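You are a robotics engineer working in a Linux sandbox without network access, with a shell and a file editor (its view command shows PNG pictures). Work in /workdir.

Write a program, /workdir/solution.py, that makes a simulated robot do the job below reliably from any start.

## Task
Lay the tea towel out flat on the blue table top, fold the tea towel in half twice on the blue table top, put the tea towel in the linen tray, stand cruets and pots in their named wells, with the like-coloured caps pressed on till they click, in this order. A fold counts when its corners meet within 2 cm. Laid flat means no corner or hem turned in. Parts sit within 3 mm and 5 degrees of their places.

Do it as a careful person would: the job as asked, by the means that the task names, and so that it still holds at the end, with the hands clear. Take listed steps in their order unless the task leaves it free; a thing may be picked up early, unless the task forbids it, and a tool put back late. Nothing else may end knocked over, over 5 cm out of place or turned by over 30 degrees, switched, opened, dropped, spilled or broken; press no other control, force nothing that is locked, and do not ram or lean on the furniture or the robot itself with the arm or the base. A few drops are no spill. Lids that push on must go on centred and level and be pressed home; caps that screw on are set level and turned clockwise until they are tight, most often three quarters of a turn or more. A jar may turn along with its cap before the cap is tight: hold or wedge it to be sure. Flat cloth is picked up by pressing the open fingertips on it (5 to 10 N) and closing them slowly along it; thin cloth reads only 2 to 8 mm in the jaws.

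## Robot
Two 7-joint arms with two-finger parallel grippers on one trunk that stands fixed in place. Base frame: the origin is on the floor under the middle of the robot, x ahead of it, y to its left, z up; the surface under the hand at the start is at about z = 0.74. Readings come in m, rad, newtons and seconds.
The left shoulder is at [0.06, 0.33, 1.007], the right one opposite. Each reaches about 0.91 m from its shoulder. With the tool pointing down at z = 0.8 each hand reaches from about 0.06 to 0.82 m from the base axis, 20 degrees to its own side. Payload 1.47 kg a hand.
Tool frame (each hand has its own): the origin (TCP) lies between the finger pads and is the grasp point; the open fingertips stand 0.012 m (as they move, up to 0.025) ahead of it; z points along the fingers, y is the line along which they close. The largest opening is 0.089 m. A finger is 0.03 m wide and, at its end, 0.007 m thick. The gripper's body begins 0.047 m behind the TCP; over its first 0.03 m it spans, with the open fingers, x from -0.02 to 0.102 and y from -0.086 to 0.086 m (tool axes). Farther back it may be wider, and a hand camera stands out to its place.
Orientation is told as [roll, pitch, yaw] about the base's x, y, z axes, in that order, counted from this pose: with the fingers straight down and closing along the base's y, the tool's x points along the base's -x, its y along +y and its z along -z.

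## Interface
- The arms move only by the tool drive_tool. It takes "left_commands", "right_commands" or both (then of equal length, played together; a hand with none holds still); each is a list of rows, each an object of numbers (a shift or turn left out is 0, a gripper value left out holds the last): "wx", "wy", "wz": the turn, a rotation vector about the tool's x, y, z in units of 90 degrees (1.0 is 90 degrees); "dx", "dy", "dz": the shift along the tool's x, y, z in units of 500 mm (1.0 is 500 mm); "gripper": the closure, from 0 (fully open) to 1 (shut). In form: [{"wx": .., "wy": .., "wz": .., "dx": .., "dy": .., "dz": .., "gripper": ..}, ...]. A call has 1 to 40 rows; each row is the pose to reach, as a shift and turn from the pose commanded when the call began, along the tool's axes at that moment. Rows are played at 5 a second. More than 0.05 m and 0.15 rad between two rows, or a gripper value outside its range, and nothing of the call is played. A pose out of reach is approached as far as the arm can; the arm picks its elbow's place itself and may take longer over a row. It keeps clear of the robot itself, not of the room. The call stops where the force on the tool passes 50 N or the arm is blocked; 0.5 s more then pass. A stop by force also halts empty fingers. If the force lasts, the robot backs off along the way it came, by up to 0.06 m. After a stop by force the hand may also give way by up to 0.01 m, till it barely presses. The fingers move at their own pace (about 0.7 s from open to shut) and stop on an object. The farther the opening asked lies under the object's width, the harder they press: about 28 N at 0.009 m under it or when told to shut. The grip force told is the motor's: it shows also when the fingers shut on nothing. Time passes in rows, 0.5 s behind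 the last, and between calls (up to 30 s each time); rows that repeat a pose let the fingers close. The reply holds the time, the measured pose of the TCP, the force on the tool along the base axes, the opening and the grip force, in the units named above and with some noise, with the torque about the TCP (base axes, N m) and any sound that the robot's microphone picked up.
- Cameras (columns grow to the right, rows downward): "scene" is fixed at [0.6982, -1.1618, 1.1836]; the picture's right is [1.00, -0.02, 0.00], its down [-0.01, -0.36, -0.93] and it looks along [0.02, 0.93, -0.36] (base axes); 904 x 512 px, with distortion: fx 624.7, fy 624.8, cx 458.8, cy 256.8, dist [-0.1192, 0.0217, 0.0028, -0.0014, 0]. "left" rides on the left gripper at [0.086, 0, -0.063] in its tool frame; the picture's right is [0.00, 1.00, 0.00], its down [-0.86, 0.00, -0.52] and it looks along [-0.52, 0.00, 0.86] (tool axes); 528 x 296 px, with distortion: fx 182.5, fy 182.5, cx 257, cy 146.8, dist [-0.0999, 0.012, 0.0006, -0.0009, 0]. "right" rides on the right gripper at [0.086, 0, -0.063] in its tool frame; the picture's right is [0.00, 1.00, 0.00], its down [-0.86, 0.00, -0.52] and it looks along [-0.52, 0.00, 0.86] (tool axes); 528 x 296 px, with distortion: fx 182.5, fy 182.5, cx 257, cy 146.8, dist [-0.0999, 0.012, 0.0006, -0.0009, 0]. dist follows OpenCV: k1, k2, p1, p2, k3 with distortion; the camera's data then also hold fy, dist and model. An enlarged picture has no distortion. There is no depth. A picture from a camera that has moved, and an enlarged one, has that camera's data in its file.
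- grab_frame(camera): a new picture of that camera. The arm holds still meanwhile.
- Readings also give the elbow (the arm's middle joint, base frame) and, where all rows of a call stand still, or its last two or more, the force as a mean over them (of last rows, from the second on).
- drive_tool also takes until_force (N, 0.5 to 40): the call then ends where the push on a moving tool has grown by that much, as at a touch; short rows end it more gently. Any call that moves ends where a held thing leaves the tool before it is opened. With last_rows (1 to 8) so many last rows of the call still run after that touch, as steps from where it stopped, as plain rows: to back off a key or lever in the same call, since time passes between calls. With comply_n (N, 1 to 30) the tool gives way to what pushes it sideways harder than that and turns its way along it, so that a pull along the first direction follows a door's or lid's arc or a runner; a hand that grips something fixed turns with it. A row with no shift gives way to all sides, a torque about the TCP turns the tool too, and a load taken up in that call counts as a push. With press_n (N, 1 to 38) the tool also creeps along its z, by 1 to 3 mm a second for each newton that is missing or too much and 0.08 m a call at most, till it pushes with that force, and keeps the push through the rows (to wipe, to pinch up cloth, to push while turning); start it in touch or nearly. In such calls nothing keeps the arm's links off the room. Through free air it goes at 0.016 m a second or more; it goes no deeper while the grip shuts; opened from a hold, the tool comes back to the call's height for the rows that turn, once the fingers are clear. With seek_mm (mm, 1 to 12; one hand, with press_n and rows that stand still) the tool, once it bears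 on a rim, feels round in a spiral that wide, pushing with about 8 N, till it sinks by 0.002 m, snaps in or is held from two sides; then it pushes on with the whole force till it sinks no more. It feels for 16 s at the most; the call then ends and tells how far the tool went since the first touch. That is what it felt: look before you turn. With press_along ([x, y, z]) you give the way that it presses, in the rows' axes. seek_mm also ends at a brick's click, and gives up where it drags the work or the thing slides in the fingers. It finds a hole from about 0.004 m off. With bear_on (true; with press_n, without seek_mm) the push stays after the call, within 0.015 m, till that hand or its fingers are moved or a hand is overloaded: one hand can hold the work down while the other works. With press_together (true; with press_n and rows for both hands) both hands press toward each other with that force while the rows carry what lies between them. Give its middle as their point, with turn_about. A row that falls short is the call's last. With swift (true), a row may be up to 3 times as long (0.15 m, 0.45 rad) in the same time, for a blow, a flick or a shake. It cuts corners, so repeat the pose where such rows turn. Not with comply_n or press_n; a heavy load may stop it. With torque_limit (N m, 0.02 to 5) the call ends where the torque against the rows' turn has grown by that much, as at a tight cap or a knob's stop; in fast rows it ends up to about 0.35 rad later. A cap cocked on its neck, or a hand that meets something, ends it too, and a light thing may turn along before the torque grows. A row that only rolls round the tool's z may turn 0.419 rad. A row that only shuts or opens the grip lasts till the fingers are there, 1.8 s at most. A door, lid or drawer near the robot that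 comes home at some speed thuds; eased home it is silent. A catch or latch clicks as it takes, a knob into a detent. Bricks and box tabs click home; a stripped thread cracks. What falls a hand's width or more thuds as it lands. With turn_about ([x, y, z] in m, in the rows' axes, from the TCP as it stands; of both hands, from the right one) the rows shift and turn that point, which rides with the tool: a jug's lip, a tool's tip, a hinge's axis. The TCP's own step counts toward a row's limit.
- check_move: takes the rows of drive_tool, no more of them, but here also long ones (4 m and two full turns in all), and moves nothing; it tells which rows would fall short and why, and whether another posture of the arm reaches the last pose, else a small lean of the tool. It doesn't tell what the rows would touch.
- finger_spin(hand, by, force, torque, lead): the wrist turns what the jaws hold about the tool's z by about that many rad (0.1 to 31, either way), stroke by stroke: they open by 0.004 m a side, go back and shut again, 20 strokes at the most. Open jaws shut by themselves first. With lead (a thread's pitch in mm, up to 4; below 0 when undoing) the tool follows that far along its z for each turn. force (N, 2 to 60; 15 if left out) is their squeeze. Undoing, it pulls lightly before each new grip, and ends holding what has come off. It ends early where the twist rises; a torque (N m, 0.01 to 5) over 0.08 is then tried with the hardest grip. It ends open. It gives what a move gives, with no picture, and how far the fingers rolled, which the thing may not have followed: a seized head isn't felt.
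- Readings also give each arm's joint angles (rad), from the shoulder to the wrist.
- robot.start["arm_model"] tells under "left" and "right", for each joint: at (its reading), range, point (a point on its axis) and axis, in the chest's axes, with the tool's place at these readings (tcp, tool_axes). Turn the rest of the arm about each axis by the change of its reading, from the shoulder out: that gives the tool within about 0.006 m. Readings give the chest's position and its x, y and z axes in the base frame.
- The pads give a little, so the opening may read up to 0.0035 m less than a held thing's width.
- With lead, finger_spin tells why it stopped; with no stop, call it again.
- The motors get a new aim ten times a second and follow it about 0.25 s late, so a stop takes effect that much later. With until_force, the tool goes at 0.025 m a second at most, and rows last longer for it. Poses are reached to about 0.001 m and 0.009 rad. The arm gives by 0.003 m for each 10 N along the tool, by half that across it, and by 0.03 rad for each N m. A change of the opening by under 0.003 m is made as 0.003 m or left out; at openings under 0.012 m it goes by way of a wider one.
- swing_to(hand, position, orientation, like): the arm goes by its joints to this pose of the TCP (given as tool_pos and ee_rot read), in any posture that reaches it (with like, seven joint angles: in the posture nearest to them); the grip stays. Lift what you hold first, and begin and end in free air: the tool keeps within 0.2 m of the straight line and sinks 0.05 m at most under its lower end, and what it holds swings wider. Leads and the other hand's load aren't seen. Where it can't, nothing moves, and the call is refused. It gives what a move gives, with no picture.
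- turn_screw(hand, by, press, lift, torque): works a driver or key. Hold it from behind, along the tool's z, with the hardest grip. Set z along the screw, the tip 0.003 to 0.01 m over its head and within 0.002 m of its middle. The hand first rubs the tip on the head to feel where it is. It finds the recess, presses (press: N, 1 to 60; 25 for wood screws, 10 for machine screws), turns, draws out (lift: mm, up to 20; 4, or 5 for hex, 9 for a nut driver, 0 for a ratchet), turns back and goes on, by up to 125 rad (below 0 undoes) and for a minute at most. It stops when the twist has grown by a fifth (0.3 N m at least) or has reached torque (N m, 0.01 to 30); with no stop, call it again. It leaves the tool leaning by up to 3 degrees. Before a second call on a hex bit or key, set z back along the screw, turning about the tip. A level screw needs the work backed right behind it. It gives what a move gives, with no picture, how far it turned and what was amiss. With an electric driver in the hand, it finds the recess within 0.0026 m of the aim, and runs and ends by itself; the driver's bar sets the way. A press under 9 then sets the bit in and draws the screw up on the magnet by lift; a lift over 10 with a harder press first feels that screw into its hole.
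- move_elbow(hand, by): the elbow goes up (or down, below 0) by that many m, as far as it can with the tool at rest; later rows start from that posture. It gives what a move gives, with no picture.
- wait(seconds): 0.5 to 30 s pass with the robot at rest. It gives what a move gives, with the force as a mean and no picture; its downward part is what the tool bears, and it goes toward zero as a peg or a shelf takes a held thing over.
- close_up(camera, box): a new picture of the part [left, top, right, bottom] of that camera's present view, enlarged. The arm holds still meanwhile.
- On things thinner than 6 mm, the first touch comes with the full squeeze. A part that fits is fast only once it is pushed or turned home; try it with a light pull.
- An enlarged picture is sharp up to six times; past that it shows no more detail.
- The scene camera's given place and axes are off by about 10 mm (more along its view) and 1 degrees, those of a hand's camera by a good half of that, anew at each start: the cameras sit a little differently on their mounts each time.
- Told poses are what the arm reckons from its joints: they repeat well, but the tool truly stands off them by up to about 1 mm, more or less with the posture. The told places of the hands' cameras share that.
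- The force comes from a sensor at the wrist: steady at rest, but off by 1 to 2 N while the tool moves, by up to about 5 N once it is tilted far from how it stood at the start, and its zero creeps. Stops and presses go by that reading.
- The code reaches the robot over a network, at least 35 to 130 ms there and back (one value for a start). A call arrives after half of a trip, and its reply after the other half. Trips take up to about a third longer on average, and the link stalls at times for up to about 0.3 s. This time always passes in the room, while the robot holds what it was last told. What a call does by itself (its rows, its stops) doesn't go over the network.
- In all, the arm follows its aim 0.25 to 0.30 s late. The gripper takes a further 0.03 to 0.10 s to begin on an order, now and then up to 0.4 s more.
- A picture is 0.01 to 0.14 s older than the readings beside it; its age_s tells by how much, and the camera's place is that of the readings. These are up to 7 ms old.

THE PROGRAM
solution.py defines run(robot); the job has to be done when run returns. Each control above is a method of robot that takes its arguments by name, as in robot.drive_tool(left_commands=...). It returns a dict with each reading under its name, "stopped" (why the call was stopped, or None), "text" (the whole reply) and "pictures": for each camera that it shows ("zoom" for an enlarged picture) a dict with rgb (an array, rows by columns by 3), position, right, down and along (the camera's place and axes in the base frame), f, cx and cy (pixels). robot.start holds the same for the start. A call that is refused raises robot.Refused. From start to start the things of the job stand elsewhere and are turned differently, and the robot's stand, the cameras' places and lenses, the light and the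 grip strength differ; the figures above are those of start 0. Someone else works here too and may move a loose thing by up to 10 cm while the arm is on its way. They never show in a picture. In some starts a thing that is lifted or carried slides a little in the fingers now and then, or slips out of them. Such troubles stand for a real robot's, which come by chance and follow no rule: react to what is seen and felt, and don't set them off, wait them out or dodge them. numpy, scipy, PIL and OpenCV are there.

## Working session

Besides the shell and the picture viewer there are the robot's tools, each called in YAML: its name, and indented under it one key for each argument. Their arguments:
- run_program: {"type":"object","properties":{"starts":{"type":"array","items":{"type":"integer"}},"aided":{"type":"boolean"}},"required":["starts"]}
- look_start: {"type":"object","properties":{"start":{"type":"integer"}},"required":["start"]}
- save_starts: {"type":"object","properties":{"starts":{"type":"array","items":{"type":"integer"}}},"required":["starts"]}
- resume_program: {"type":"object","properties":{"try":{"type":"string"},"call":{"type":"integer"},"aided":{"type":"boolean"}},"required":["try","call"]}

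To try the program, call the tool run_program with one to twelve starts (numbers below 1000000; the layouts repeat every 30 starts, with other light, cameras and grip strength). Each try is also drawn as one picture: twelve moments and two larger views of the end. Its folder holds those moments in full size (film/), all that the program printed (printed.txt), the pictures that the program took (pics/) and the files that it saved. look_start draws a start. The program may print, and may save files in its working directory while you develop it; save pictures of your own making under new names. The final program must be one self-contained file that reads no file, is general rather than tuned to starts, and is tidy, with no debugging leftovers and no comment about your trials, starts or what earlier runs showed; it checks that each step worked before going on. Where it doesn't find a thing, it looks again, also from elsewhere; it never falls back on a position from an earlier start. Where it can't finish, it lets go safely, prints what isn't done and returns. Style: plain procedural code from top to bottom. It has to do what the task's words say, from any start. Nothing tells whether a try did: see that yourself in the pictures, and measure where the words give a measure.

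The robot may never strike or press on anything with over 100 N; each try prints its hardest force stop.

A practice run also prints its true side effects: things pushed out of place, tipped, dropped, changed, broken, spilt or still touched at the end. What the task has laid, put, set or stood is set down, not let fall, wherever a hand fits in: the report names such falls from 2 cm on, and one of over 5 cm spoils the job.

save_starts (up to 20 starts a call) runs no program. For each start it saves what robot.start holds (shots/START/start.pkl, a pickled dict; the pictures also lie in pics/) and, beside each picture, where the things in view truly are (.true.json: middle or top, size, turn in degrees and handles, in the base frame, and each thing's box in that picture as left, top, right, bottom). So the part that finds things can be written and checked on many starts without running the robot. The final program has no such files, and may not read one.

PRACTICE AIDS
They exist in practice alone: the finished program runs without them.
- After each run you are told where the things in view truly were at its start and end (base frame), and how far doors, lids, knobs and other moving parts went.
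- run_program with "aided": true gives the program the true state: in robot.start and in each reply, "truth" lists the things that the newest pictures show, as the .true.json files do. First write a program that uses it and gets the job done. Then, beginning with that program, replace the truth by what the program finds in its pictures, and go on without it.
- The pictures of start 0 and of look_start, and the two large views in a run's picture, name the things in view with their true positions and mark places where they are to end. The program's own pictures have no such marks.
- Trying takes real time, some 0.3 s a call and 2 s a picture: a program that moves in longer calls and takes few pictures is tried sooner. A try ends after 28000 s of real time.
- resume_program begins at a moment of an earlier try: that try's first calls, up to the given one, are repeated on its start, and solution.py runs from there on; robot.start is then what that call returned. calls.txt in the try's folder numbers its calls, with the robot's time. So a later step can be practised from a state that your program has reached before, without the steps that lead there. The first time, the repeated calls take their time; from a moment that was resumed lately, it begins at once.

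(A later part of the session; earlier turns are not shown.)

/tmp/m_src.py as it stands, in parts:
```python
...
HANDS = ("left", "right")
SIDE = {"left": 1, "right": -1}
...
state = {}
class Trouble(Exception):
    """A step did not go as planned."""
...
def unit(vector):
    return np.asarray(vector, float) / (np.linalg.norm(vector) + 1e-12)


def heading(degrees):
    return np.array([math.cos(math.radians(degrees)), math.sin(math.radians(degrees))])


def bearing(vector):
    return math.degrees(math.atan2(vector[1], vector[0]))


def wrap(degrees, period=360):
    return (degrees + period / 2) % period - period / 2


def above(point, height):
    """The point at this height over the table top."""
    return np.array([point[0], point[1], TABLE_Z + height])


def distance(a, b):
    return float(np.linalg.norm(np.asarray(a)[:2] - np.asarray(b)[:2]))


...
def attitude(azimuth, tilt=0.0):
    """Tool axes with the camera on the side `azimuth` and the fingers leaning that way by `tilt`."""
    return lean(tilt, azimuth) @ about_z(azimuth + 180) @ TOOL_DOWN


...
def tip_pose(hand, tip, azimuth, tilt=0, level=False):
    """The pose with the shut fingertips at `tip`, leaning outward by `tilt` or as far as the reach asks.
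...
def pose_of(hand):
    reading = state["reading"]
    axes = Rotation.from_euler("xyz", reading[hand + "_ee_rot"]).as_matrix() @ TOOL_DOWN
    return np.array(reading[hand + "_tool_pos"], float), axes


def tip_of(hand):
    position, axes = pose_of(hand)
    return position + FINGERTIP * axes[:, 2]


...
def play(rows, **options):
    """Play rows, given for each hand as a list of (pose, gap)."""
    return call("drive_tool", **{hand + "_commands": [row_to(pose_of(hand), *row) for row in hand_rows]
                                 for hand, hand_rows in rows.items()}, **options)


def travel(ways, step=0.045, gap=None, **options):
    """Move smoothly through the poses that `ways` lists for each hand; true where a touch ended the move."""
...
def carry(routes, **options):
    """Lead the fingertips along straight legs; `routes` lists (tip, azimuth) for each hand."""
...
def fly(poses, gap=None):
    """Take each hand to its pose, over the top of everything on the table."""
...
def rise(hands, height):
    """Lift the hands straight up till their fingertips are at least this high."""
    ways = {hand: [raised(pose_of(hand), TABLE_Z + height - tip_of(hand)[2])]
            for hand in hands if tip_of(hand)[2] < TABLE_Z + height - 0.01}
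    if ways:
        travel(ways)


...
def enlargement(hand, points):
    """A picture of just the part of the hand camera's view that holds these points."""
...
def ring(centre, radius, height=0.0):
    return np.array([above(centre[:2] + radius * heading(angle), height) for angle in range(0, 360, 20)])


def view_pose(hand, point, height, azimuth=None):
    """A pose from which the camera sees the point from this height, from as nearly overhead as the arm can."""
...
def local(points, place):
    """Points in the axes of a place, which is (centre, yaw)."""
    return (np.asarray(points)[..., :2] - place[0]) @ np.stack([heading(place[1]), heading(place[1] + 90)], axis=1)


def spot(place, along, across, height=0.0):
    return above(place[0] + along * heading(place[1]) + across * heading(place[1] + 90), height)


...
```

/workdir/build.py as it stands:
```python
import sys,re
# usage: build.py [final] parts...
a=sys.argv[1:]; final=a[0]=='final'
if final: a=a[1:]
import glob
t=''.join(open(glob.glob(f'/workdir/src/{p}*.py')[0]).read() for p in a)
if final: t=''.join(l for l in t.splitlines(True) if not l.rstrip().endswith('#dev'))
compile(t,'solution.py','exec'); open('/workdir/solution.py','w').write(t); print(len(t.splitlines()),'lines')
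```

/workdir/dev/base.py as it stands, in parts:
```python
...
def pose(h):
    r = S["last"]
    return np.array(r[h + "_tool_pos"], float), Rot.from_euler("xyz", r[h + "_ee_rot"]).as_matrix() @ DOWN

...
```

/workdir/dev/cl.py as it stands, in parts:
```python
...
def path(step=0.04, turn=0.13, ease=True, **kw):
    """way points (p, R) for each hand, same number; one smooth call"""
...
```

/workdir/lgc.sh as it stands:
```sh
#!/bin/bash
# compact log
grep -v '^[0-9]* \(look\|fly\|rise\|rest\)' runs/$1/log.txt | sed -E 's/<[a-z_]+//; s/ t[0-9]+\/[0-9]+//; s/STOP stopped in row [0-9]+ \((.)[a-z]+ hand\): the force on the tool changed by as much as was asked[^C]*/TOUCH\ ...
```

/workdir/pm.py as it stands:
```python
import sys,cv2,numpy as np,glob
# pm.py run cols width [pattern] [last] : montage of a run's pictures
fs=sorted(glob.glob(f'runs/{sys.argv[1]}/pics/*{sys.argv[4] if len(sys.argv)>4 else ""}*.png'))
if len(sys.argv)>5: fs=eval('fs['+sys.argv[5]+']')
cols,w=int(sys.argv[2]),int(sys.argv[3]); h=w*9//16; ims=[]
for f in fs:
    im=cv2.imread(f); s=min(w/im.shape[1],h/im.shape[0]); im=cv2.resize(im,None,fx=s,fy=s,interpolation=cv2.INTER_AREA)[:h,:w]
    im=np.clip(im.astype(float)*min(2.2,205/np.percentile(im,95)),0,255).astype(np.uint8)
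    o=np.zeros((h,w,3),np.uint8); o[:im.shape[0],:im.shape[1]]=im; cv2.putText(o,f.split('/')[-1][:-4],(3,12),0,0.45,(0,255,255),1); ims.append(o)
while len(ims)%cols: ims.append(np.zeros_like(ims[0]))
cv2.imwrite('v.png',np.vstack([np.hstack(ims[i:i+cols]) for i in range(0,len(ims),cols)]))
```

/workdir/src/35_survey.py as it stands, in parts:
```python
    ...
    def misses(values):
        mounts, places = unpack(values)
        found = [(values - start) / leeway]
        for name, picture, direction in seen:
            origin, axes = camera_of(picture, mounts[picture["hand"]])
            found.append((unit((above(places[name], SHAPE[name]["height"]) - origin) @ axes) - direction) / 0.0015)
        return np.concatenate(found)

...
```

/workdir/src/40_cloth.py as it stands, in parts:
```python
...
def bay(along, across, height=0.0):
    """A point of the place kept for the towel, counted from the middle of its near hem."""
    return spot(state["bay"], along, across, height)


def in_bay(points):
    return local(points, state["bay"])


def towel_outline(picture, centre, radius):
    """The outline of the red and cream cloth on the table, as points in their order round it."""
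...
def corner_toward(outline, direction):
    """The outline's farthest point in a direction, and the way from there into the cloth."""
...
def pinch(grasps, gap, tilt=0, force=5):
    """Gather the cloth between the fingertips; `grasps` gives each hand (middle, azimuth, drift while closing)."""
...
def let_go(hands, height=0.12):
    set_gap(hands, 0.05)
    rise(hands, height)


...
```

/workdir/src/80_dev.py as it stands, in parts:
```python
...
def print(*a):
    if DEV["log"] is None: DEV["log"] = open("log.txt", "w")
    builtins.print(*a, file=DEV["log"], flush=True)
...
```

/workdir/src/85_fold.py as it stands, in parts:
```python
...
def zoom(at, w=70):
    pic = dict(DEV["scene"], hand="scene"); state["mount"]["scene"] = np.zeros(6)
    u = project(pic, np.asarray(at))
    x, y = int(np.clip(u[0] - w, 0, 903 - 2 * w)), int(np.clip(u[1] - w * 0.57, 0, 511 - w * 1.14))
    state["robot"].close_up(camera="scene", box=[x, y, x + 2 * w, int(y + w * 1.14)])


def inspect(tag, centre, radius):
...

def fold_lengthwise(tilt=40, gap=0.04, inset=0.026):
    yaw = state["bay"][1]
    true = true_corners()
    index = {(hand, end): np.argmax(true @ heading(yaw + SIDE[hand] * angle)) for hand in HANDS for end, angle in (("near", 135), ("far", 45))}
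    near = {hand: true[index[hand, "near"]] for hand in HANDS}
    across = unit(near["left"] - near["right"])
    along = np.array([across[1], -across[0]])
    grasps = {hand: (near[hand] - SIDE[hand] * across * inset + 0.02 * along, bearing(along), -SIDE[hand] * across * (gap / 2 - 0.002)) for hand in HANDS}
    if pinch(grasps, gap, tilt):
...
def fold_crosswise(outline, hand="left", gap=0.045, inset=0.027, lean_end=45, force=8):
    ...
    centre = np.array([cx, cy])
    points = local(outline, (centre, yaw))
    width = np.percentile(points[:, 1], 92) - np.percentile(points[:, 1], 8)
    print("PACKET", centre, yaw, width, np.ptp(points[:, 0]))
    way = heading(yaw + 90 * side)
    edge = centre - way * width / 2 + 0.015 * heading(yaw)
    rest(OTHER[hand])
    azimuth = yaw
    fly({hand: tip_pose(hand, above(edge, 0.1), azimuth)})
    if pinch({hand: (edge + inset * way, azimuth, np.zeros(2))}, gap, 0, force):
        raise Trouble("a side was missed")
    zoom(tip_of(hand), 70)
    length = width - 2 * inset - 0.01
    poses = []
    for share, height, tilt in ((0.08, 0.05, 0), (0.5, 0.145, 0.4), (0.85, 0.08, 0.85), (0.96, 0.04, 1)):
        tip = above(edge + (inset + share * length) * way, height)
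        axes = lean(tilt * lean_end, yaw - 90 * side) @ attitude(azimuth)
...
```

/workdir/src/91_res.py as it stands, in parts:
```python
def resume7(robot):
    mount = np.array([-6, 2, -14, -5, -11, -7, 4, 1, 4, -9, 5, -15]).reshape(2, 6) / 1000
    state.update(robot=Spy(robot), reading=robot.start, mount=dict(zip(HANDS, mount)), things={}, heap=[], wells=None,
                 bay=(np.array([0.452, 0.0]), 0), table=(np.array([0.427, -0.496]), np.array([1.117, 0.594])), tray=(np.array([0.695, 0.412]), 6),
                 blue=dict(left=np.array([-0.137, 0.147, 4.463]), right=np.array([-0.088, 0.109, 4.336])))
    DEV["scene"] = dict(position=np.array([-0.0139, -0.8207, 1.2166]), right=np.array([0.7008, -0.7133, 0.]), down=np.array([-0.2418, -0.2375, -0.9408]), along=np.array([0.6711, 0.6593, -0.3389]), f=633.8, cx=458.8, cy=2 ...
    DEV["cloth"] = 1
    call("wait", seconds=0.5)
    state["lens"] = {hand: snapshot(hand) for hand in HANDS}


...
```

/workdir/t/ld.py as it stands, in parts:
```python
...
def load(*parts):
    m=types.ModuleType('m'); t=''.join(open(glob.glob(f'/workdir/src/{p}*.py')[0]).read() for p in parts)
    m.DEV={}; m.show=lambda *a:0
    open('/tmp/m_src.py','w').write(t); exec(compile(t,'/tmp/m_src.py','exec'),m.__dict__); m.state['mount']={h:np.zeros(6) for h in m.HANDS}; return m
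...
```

View /workdir/v.png

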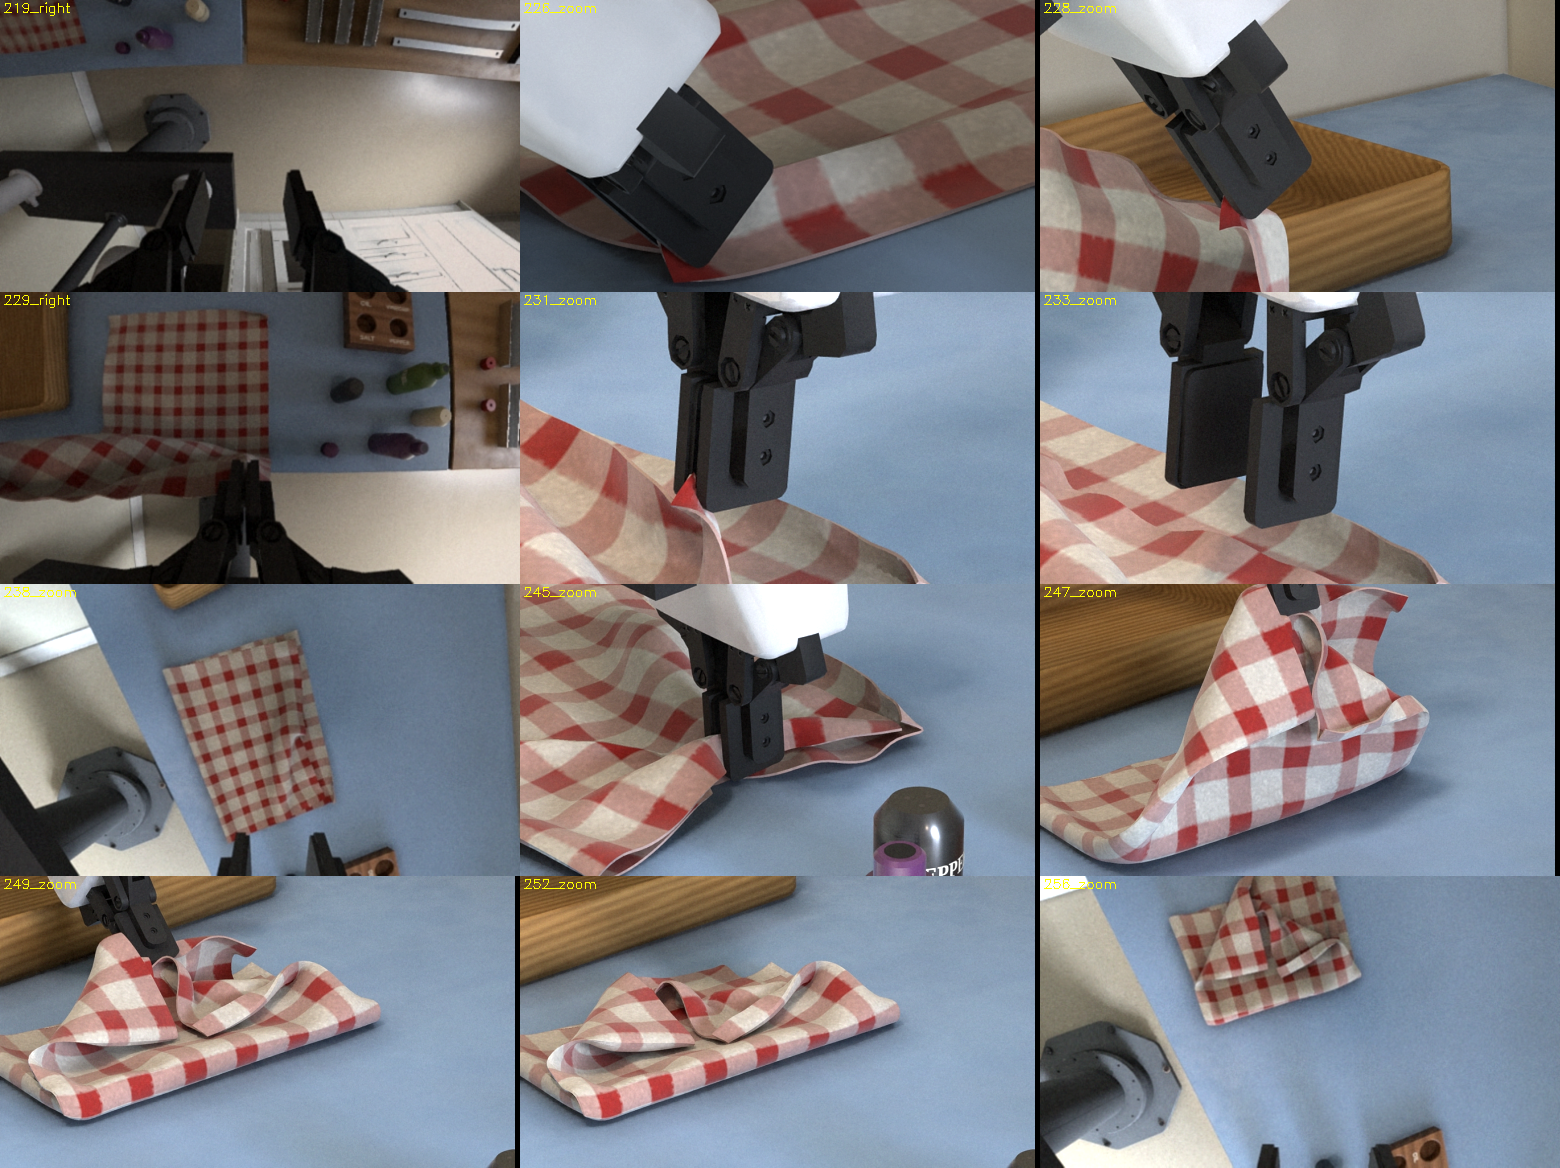

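```bash
cd /workdir
python3 - <<'EOF'
import cv2,numpy as np,glob
f=sorted(glob.glob('runs/027_start7/o*.png'))[0]
im=cv2.imread(f); cv2.imwrite('v.png',np.clip(cv2.resize(im,None,fx=3,fy=3,interpolation=cv2.INTER_CUBIC)[150:850]*1.3,0,255).astype(np.uint8))
EOF
```

```text
(no output)
```

View /workdir/v.png

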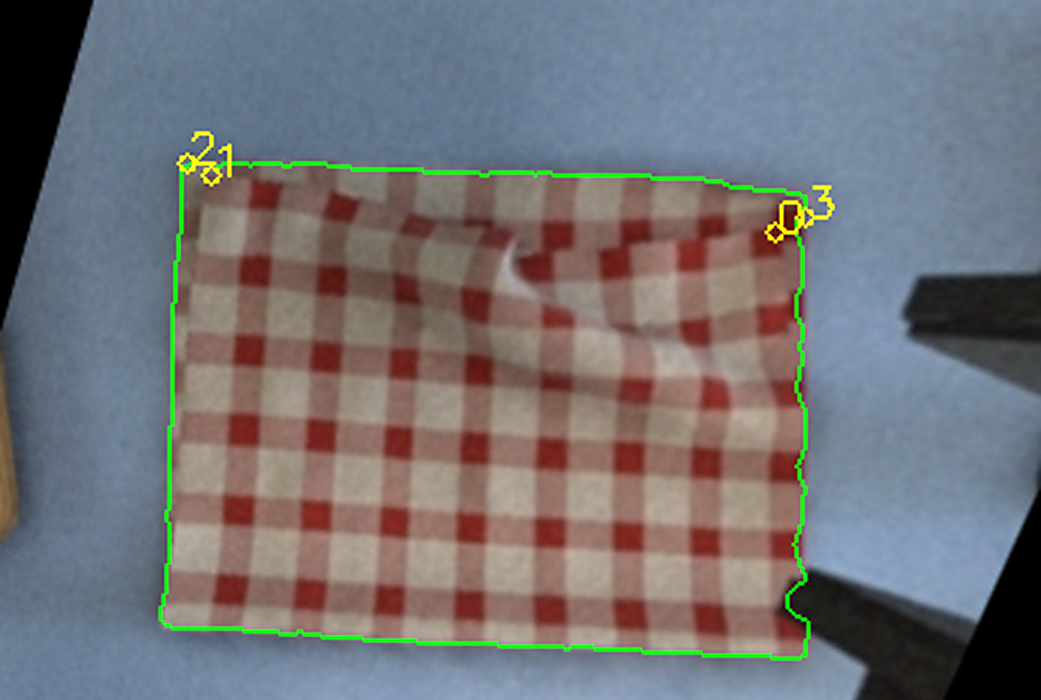

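```bash
cd /workdir && python3 - <<'EOF'
s=open('src/85_fold.py').read()
a=s.index('def fold_lengthwise')
s=s[:a]+'''def quad_of(outline):
    """Near left, near right, far right and far left corner of a roughly rectangular outline."""
    yaw = state["bay"][1] + wrap(cv2.minAreaRect(outline.astype(np.float32))[2] - state["bay"][1], 90)
    rough = [int(np.argmax(outline @ heading(yaw + angle))) for angle in (135, -135, -45, 45)]
    lines = []
    for a, b in zip(rough, np.roll(rough, -1)):
        way = outline[b] - outline[a]
        share, off = (outline - outline[a]) @ way / (way @ way), (outline - outline[a]) @ unit([-way[1], way[0]])
        side = outline[(share > 0.05) & (share < 0.95) & (np.abs(off) < 0.04)]
        lines.append(cv2.fitLine(side.astype(np.float32), cv2.DIST_L1, 0, 1e-4, 1e-3).ravel())
    return np.array([one[2:] + one[:2] * np.linalg.solve(np.stack([one[:2], -two[:2]], axis=1), two[2:] - one[2:])[0]
                     for one, two in zip(np.roll(lines, 1, axis=0), lines)])


def fold_away(quad, drag, tilt=40, gap=0.04, inset=0.026, force=5):
    near = dict(zip(HANDS, quad[:2]))
    across = unit(near["left"] - near["right"])
    along = np.array([across[1], -across[0]])
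    yaw, half = bearing(along), (distance(quad[0], quad[3]) + distance(quad[1], quad[2])) / 4
    grasps = {hand: (near[hand] - SIDE[hand] * across * inset + 0.02 * along, yaw, -SIDE[hand] * across * (gap / 2 - 0.002)) for hand in HANDS}
    fly({hand: tip_pose(hand, above(near[hand], 0.14), yaw, tilt) for hand in HANDS})
    if pinch(grasps, gap, tilt, force):
        raise Trouble("a near corner was missed")
    zoom(tip_of("right"), 40)
    span = distance(tip_of("left"), tip_of("right"))
    hem = (quad[:2].mean(axis=0), yaw)
    crease = half
    stations = [(half * 0.5, half * 0.5, tilt), (half - 0.01, half - 0.02, 30)]
    if drag:
        crease = local(np.array([max(state["table"][0][0] + 0.04, 0.42), hem[0][1]]), hem)[0]
        stations = [(0.01, 0.1, tilt), (crease - 0.08, half - 0.02, 30), (crease + 0.01, half - 0.03, 30)]
    travel({hand: [tip_pose(hand, spot(hem, a, SIDE[hand] * span / 2, h), yaw, t, True) for a, h, t in stations] for hand in HANDS}, step=0.03)
    zoom(tip_of("right"), 60)
    far = {}
    for hand in HANDS:
        guess = spot(hem, crease + half, SIDE[hand] * distance(*quad[:2]) / 2)
        picture = enlargement(hand, ring(guess, 0.1))
        far[hand] = corner_toward(towel_outline(picture, guess, 0.09), heading(yaw + 45 * SIDE[hand]))[0]
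    print("FAR", [np.round(in_bay(far[hand]) * 1000) for hand in HANDS])
    across = unit(far["left"] - far["right"])
    along = np.array([across[1], -across[0]])
    middle = (far["left"] + far["right"]) / 2
    travel({hand: [tip_pose(hand, above(middle + SIDE[hand] * across * span / 2 - back * along, h), bearing(along), t, True) for back, h, t in ((0.1, 0.095, 15), (0.036, 0.04, 0))] for hand in HANDS}, step=0.025)
    zoom(tip_of("right"), 45)
    play({hand: [((pose_of(hand)[0] + share * np.append(SIDE[hand] * across * 0.012, 0.005), pose_of(hand)[1]), 0.06) for share in (0.01, 0.3, 0.7, 1)] for hand in HANDS})
    zoom(tip_of("right"), 45)
    rise(HANDS, 0.15)


def turn_packet(quad):
    centre, yaw = quad.mean(axis=0), bearing(quad[2:].mean(axis=0) - quad[:2].mean(axis=0))
    goal = np.array([max(state["table"][0][0] + 0.03, 0.4) + 0.16, centre[1] - 0.02])
    turn = state["bay"][1] - yaw - 90

    def poses(share, height=0.0):
        place = (centre + share * (goal - centre), yaw + share * turn)
        return {hand: tip_pose(hand, spot(place, -0.08 * SIDE[hand], 0.12 * SIDE[hand], height), place[1] + 45) for hand in HANDS}

    fly(poses(0, 0.03), gap=0.0)
    travel({hand: [pose] for hand, pose in poses(0, 0.006).items()})
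    play({hand: [(poses(share, 0.006)[hand], None) for share in [0.001, 0.002, 0.003, 0.004] + list(np.linspace(0.02, 1, 26))] for hand in HANDS}, press_n=3)
    rise(HANDS, 0.12)


def put_in_tray(quad):
    yaw = bearing(quad[2:].mean(axis=0) - quad[:2].mean(axis=0))
    spine = (quad[:2].mean(axis=0), yaw)
    fly({"left": tip_pose("left", spot(spine, 0.03, 0, 0.1), yaw + 90)})
    if pinch({"left": (spot(spine, 0.033, 0)[:2], yaw + 90, np.zeros(2))}, 0.055, 0, 9):
        raise Trouble("the packet was missed")
    zoom(tip_of("left"), 70)
    tray = state["tray"]
    carry({"left": [(spot(spine, 0.06, 0, 0.1), yaw + 90), (spot(spine, 0.1, 0, 0.22), yaw + 90), (spot(tray, 0, -0.13, 0.22), tray[1])]}, step=0.03)
    zoom(tip_of("left") - [0, 0, 0.07], 90)
    carry({"left": [(spot(tray, 0, -0.085, 0.16), tray[1]), (spot(tray, 0, 0.0, 0.09), tray[1]), (spot(tray, 0, 0.055, 0.018), tray[1])]}, step=0.02)
    zoom(tip_of("left"), 90)
    let_go(["left"], 0.15)
'''
open('src/85_fold.py','w').write(s)
s=open('src/91_res.py').read()
a=s.index('        fly({hand: tip_pose'); b=s.index('    except')
s=s[:a]+'''        quad = quad_of(inspect("flat", bay(0.27, 0.03), 0.33))
        print("QUAD", np.round(in_bay(quad) * 1000).tolist())
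        fold_away(quad, True)
        quad = quad_of(inspect("half", bay(0.16, 0.03), 0.26))
        turn_packet(quad)
        quad = quad_of(inspect("turned", bay(0.17, 0.02), 0.26))
        fold_away(quad, False, inset=0.027, force=8)
        quad = quad_of(inspect("quarter", bay(0.25, 0.02), 0.2))
        put_in_tray(quad)
        fly({"left": view_pose("left", state["tray"][0] - [0, 0.08], 0.4, 0)})
        enlargement("left", ring(state["tray"][0], 0.22))
'''+s[b:]
open('src/91_res.py','w').write(s)
EOF
python3 build.py 10 20 30 35 40 50 80 85 91
```

```text
1468 lines
```

resume_program:
  try: "023_start7"
  call: 182
  aided: true

```text
start 7: the program ran to its end; ended at 327 s after 17 calls; force stops 0; side effects: tea towel is still touched; picture: runs/028_start7/film.png
truly, at the start (base frame, m): tea towel middle [0.634, 0.037, 0.758], its own corners [[0.765, 0.062, 0.741], [0.675, 0.086, 0.741], [0.514, -0.063, 0.777], [0.531, -0.071, 0.758]], 22% lying open; blue table top top [0.78, 0.05, 0.74], turned 90.0 degrees; linen tray top [0.695, 0.412, 0.745], turned -174.0 degrees; wooden cruet stand middle [0.734, -0.323, 0.752], turned -91.0 degrees; oil cruet middle [0.601, -0.362, 0.791], turned 176.0 degrees; vinegar cruet middle [0.496, -0.307, 0.791], turned 77.0 degrees; salt pot middle [0.538, -0.413, 0.77], turned -29.0 degrees; pepper pot middle [0.613, -0.167, 0.77], turned -3.0 degrees; green cruet cap middle [0.635, -0.446, 0.75], turned 177.0 degrees; purple cruet cap middle [0.73, -0.172, 0.75], turned 51.0 degrees; red thumb nut middle [0.57, -0.59, 0.748], turned 90.0 degrees; red thumb nut middle [0.66, -0.59, 0.748], turned 90.0 degrees; silver trough middle [0.55, -0.653, 0.748], turned -90.0 degrees
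truly, at the end (base frame, m): tea towel middle [0.607, 0.039, 0.753], its own corners [[0.605, -0.072, 0.82], [0.624, 0.162, 0.808], [0.728, 0.193, 0.75], [0.714, -0.114, 0.755]], 50% lying open; blue table top top [0.78, 0.05, 0.74], turned 90.0 degrees; linen tray top [0.695, 0.412, 0.745], turned -174.0 degrees; wooden cruet stand middle [0.734, -0.323, 0.752], turned -91.0 degrees; oil cruet middle [0.601, -0.362, 0.791], turned 176.0 degrees; vinegar cruet middle [0.486, -0.325, 0.791], turned 78.0 degrees; salt pot middle [0.538, -0.413, 0.77], turned -29.0 degrees; pepper pot middle [0.577, -0.246, 0.77], turned -2.0 degrees; green cruet cap middle [0.635, -0.446, 0.75], turned 177.0 degrees; purple cruet cap middle [0.475, -0.225, 0.75], turned 25.0 degrees; linen tray middle [0.695, 0.412, 0.765], turned -174.0 degrees
```

```bash
cd /workdir && ./lgc.sh 028_start7 200; python3 pm.py 028_start7 4 400 "zoom" -20:
```

```text
1 resume7 C[[42,-126,2],[40,189,3],[507,192,10],[489,-117,15]] o0.98
LOOK flat [[42, -126], [40, 189], [507, 192], [489, -117]] 0.98
QUAD [[36.0, 186.0], [41.0, -118.0], [512.0, -113.0], [510.0, 200.0]]
7 pinch L[495,160,770] F[0,0,1] g39.6/0 R[495,-92,771] F[1,-1,1] g39.6/0 C[[42,-126,2],[40,188,2],[507,192,10],[489,-117,15]] o0.98
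8 pinch L[496,143,770] F[0,1,5] g10.0/1 R[496,-74,770] F[1,-2,4] g10.4/0 C[[40,-94,1],[40,157,1],[506,192,10],[489,-117,15]] o0.95
9 squeeze L[494,142,772] F[0,0,0] g2.8/2 R[496,-74,771] F[2,-1,0] g3.2/2 C[[41,-89,1],[40,159,1],[505,193,10],[488,-117,15]] o0.94
10 set_gap L[494,142,772] F[0,0,0] g2.0/27 R[496,-74,771] F[1,-2,0] g2.4/28 C[[41,-89,1],[41,158,1],[505,193,10],[488,-117,15]] o0.94
12 fold_away L[464,141,968] F[0,0,0] g2.0/28 E[49,401,1296] J[60,-22,-30,144,-45,37,63] R[466,-75,968] F[1,-1,0] g2.4/27 C[[5,-83,185],[4,151,187],[276,193,10],[262,-114,15]] o0.58
FAR [array([279., 195.]), array([ 277., -110.])]
16 fold_away L[644,151,844] F[0,0,0] g2.0/28 R[624,-64,859] F[1,-1,0] g2.4/28 !!right hand out of reach,approached as far as the arm can: row 10 (row 10: the arm is stretched; short by 0.024 m and 0.0
TROUBLE the left hand did not get where it was sent
```

View /workdir/v.png

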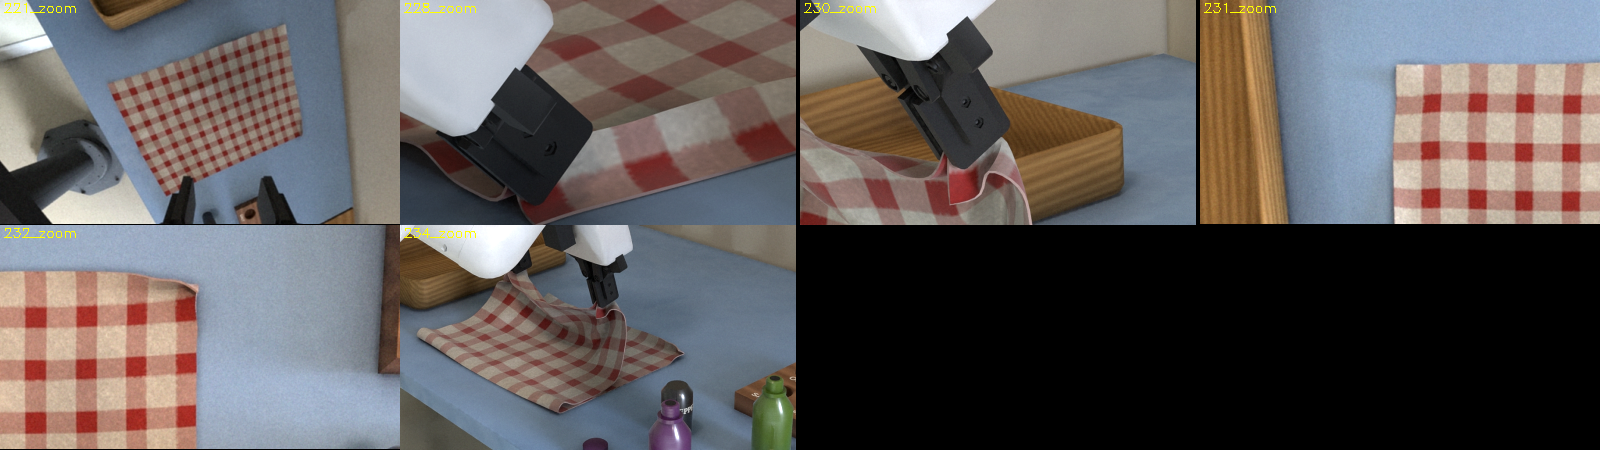

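```bash
cd /workdir && tail -3 runs/028_start7/log.txt | cut -c1-700; grep -n "rest\|fly" runs/028_start7/log.txt | cut -c1-200; python3 - <<'EOF'
import pickle,numpy as np
np.set_printoptions(precision=3,suppress=True,linewidth=200)
s=pickle.load(open('/workdir/shots/7/start.pkl','rb'))
m=s['arm_model']['right']
print(m if not isinstance(m,dict) else {k:v for k,v in m.items()})
EOF
ls runs/028_start7; ls dev t
```

```text
FAR [array([279., 195.]), array([ 277., -110.])]
16 fold_away t327/85 L[644,151,844] F[0,0,0] g2.0/28 R[624,-64,859] F[1,-1,0] g2.4/28 !!right hand out of reach,approached as far as the arm can: row 10 (row 10: the arm is stretched; short by 0.024 m and 0.07 rad) C[[153,-72,80],[172,162,68],[276,193,10],[262,-114,15]] o0.50
TROUBLE the left hand did not get where it was sent
2:4 fly<inspect t309/7 L[612,11,1107] F[0,0,0] g49.6/0 C[[42,-126,2],[40,189,3],[507,192,10],[489,-117,15]] o0.98
5:6 fly<fold_away t312/14 L[473,192,900] F[0,0,0] g49.6/0 R[480,-125,899] F[0,0,0] g49.6/0 C[[42,-126,2],[40,189,3],[507,192,10],[489,-117,15]] o0.98
{'at': [1.32767, -0.33318, -1.12015, 2.04867, -0.31538, 1.25664, -2.81068], 'range': [[-3.05433, 3.05433], [-2.02458, 2.05949], [-3.05433, 3.05433], [-0.05236, 3.15905], [-3.05433, 3.05433], [-1.65806, 3.10669], [-3.05433, 3.05433]], 'point': [[0.06, -0.33, 0.0], [0.06, -0.33, 0.0], [0.0369, -0.423, 0.2769], [0.088, -0.4134, 0.2844], [0.4255, -0.3232, 0.2489], [0.4255, -0.3232, 0.2489], [0.4975, -0.2986, 0.152]], 'axis': [[0.0, 0.0, 1.0], [-0.9706, 0.2408, 0.0], [-0.0788, -0.3175, 0.945], [-0.2179, 0.9305, 0.2945], [0.9, 0.3083, -0.3081], [-0.3242, 0.946, -0.0007], [0.0012, -0.0004, -1.0]], 'slides': [False, False, False, False, False, False, False], 'tcp': [0.4977, -0.2986, 0.0022], 'tool_axes': [[-1.0, 0.0008, -0.0012],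 [0.0008, 1.0, -0.0004], [0.0012, -0.0004, -1.0]]}
calls.txt
film
film.png
log.txt
o005.png
o014.png
o015.png
pics
printed.txt
shots.pkl
solution.py
dev:
85_fold_old.py
90_exp_flat.py
90_exp_items.py
base.py
cl.py
e1.py
e2.py
e3.py
e4.py
e5.py
e6.py
sift_cal.py

t:
cal1.py
cal2.py
cal3.py
cal4.py
cal5.py
col1.py
fake.py
find1.py
find2.py
geo1.py
geo2.py
hang.py
hang2.py
hang3.py
ld.py
mounts.pkl
plan1.py
room2.py
st1.py
```

```bash
cd /workdir && sed -i 's/    DEV\["cloth"\] = 1$/    DEV["cloth"] = DEV["joints"] = 1/' src/91_res.py && python3 build.py 10 20 30 35 40 50 80 85 91
```

```text
1468 lines
```

resume_program:
  try: "023_start7"
  call: 182
  aided: true

```text
start 7: the program ran to its end; ended at 327 s after 17 calls; force stops 0; side effects: tea towel is still touched; picture: runs/029_start7/film.png
truly, at the start (base frame, m): tea towel middle [0.634, 0.037, 0.758], its own corners [[0.765, 0.062, 0.741], [0.675, 0.086, 0.741], [0.514, -0.063, 0.777], [0.531, -0.071, 0.758]], 22% lying open; blue table top top [0.78, 0.05, 0.74], turned 90.0 degrees; linen tray top [0.695, 0.412, 0.745], turned -174.0 degrees; wooden cruet stand middle [0.734, -0.323, 0.752], turned -91.0 degrees; oil cruet middle [0.601, -0.362, 0.791], turned 176.0 degrees; vinegar cruet middle [0.496, -0.307, 0.791], turned 77.0 degrees; salt pot middle [0.538, -0.413, 0.77], turned -29.0 degrees; pepper pot middle [0.613, -0.167, 0.77], turned -3.0 degrees; green cruet cap middle [0.635, -0.446, 0.75], turned 177.0 degrees; purple cruet cap middle [0.73, -0.172, 0.75], turned 51.0 degrees; red thumb nut middle [0.57, -0.59, 0.748], turned 90.0 degrees; red thumb nut middle [0.66, -0.59, 0.748], turned 90.0 degrees; silver trough middle [0.55, -0.653, 0.748],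 turned -90.0 degrees
truly, at the end (base frame, m): tea towel middle [0.605, 0.039, 0.753], its own corners [[0.604, -0.076, 0.82], [0.622, 0.159, 0.805], [0.728, 0.192, 0.75], [0.711, -0.116, 0.755]], 50% lying open; blue table top top [0.78, 0.05, 0.74], turned 90.0 degrees; linen tray top [0.695, 0.412, 0.745], turned -174.0 degrees; wooden cruet stand middle [0.734, -0.323, 0.752], turned -91.0 degrees; oil cruet middle [0.601, -0.362, 0.791], turned 176.0 degrees; vinegar cruet middle [0.486, -0.325, 0.791], turned 78.0 degrees; salt pot middle [0.538, -0.413, 0.77], turned -29.0 degrees; pepper pot middle [0.577, -0.246, 0.77], turned -2.0 degrees; green cruet cap middle [0.635, -0.446, 0.75], turned 177.0 degrees; purple cruet cap middle [0.475, -0.225, 0.75], turned 25.0 degrees; linen tray middle [0.695, 0.412, 0.765], turned -174.0 degrees
```

```bash
cd /workdir && sed -E 's/ C\[\[.*//; s/ F\[[^]]*\] g[0-9.]+\/[0-9]+//g' runs/029_start7/log.txt | cut -c1-330
```

```text
1 resume7<_run_code t308/5
4 fly<inspect t309/9 L[612,12,1108] E[190,203,1243] J[50,28,-19,63,-11,81,107]
LOOK flat [[42, -126], [40, 189], [507, 192], [489, -117]] 0.98
QUAD [[37.0, 186.0], [41.0, -119.0], [512.0, -114.0], [510.0, 199.0]]
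6 fly<fold_away t312/17 L[475,193,899] E[78,354,1303] J[40,-9,-35,146,-116,-6,122] R[479,-126,899] E[80,-324,1304] J[42,-6,-10,158,24,-12,6]
7 pinch<fold_away t314/22 L[494,159,770] E[171,253,1272] J[42,17,-20,137,-132,15,156] R[495,-92,770] E[212,-204,1230] J[36,32,14,137,64,-39,-23]
8 pinch<fold_away t317/35 L[495,143,770] E[171,247,1270] J[44,18,-20,136,-126,15,151] R[496,-74,770] E[211,-194,1225] J[39,33,13,133,68,-39,-26]
9 squeeze<pinch t319/43 L[494,142,771] E[170,247,1271] J[44,18,-20,136,-126,15,151] R[496,-74,772] E[209,-195,1226] J[39,33,13,133,69,-38,-26]
10 set_gap<pinch t320/48 L[494,142,771] E[170,247,1271] J[44,18,-20,136,-126,15,151] R[495,-74,771] E[210,-194,1226] J[39,33,13,133,69,-38,-26]
12 fold_away t324/74 L[463,142,968] E[48,403,1295] J[60,-22,-30,145,-46,36,64] R[466,-75,968] E[145,-264,1285] J[28,11,21,107,144,-47,-112]
FAR [array([278., 195.]), array([ 274., -113.])]
16 fold_away t327/97 L[642,150,843] E[215,213,1233] J[45,32,-30,103,19,40,6] R[623,-66,856] E[318,-195,1070] J[23,69,28,29,145,-73,-142] !!right hand out of reach,approached as far as the arm can: row 10 (row 10: the arm is stretched; short by 0.022 m and 0.07 rad)
TROUBLE the left hand did not get where it was sent
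```

```bash
cd /workdir && cat > t/ik.py <<'EOF'
import pickle,numpy as np,sys
from scipy.spatial.transform import Rotation as R
from scipy.optimize import least_squares
sys.path.insert(0,'/workdir/t')
M=pickle.load(open('/workdir/shots/7/start.pkl','rb'))['arm_model']
def fk(h,q):
    m=M[h]; p=np.array(m['tcp']); A=np.array(m['tool_axes']).T
    for i in range(6,-1,-1):
        r=R.from_rotvec(np.array(m['axis'][i])/np.linalg.norm(m['axis'][i])*(q[i]-m['at'][i])).as_matrix(); o=np.array(m['point'][i])
        p=o+r@(p-o); A=r@A
    return p+[0,0,1.007],A
def ik(h,pose,q0,j3):
    def f(q):
        p,A=fk(h,q); return np.r_[p-pose[0],0.2*R.from_matrix(A.T@pose[1]).as_rotvec(),0.02*(q[2]-j3)]
    r=least_squares(f,q0); return r.x,np.linalg.norm(r.fun[:6])
if __name__=='__main__':
    from ld import load
    m=load('10')
    print(fk('right',np.radians([36,32,14,137,64,-39,-23])))
    for j3 in (0,20):
      for x,y in ((0.33,-0.12),(0.40,-0.12),(0.49,-0.12),(0.40,-0.28),(0.40,0.0),(0.49,0.0)):
        for hgt in (0,0.2):
            q=np.radians([30,10,0,120,0,60,30]); out=[]
            for t in range(0,51,10):
                ax=m.attitude(0,t); pose=(m.above((x,y),hgt)-0.025*ax[:,2],ax)
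                q,e=ik('right',pose,q,np.radians(j3)); out.append('%d/%d/%d%s'%(*np.degrees(q[[3,4,5]]),'!' if e>2e-3 else ''))
            print(j3,x,y,hgt,out)
EOF
python3 t/ik.py
```

```text
(array([ 0.5, -0.1,  0.8]), array([[ 0.8,  0. ,  0.6],
       [ 0. , -1. ,  0. ],
       [ 0.6,  0. , -0.8]]))
0 0.33 -0.12 0 ['155/0/22', '161/-28/12', '160/-75/11', '159/-100/19', '161/-109/31', '163/-110/45']
0 0.33 -0.12 0.2 ['141/0/63', '148/-8/56', '155/-18/50', '161/-32/46', '165/-47/45', '169/-62/49']
0 0.4 -0.12 0 ['143/0/25', '150/-22/13', '150/-70/9', '149/-104/15', '152/-118/27', '155/-122/41']
0 0.4 -0.12 0.2 ['131/0/61', '139/-7/52', '147/-17/43', '154/-32/36', '159/-52/32', '162/-73/33']
0 0.49 -0.12 0 ['126/0/32', '135/-14/18', '138/-54/9', '136/-99/11', '138/-122/21', '142/-131/35']
0 0.49 -0.12 0.2 ['115/0/63', '125/-6/50', '134/-15/39', '142/-31/28', '147/-55/22', '148/-85/22']
0 0.4 -0.28 0 ['155/0/22', '163/-10/7', '169/34/-12', '175/15/-35', '176/14/-62', '173/16/-87']
0 0.4 -0.28 0.2 ['140/0/63', '150/-2/53', '159/-5/43', '169/-9/32', '178/-17/21', '186/-29/8']
0 0.4 0.0 0 ['127/0/31', '134/-19/21', '136/-51/18', '136/-78/22', '137/-94/31', '138/-102/42']
0 0.4 0.0 0.2 ['116/0/62', '124/-9/53', '131/-21/46', '136/-37/41', '140/-54/40', '143/-70/44']
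0 0.49 0.0 0 ['111/0/38', '119/-14/25', '124/-42/18', '125/-74/19', '126/-97/26', '128/-109/37']
0 0.49 0.0 0.2 ['99/0/66', '110/-7/54', '119/-19/44', '126/-35/36', '130/-55/33', '133/-76/35']
20 0.33 -0.12 0 ['155/-1/22', '161/-28/12', '160/-75/11', '159/-100/19', '162/-109/32', '163/-110/47']
20 0.33 -0.12 0.2 ['141/9/64', '148/5/55', '155/0/47', '162/-11/40', '167/-26/36', '171/-46/36']
20 0.4 -0.12 0 ['143/-8/26', '150/-31/15', '150/-73/12', '150/-104/18', '153/-118/29', '156/-122/44']
20 0.4 -0.12 0.2 ['131/5/62', '139/2/51', '148/-3/41', '155/-14/31', '161/-33/24', '164/-60/21']
20 0.49 -0.12 0 ['126/-14/32', '134/-30/20', '136/-65/14', '136/-100/17', '139/-121/26', '143/-130/40']
20 0.49 -0.12 0.2 ['115/0/63', '125/-3/50', '134/-9/38', '143/-21/26', '148/-45/17', '149/-81/16']
20 0.4 -0.28 0 ['155/-2/22', '163/-8/6', '168/41/-12', '175/22/-36', '175/20/-64', '171/17/-92']
20 0.4 -0.28 0.2 ['140/9/64', '150/13/54', '159/16/44', '168/19/33', '177/18/21', '186/12/8']
20 0.4 0.0 0 ['127/-13/32', '133/-33/24', '135/-60/23', '136/-82/27', '137/-96/36', '139/-104/48']
20 0.4 0.0 0.2 ['116/0/62', '124/-7/53', '131/-17/45', '137/-31/39', '141/-49/37', '143/-67/40']
20 0.49 0.0 0 ['111/-16/39', '118/-32/29', '122/-56/24', '124/-82/26', '126/-100/33', '129/-111/44']
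20 0.49 0.0 0.2 ['99/-5/66', '110/-11/55', '119/-20/44', '126/-35/36', '130/-54/32', '133/-75/34']
```

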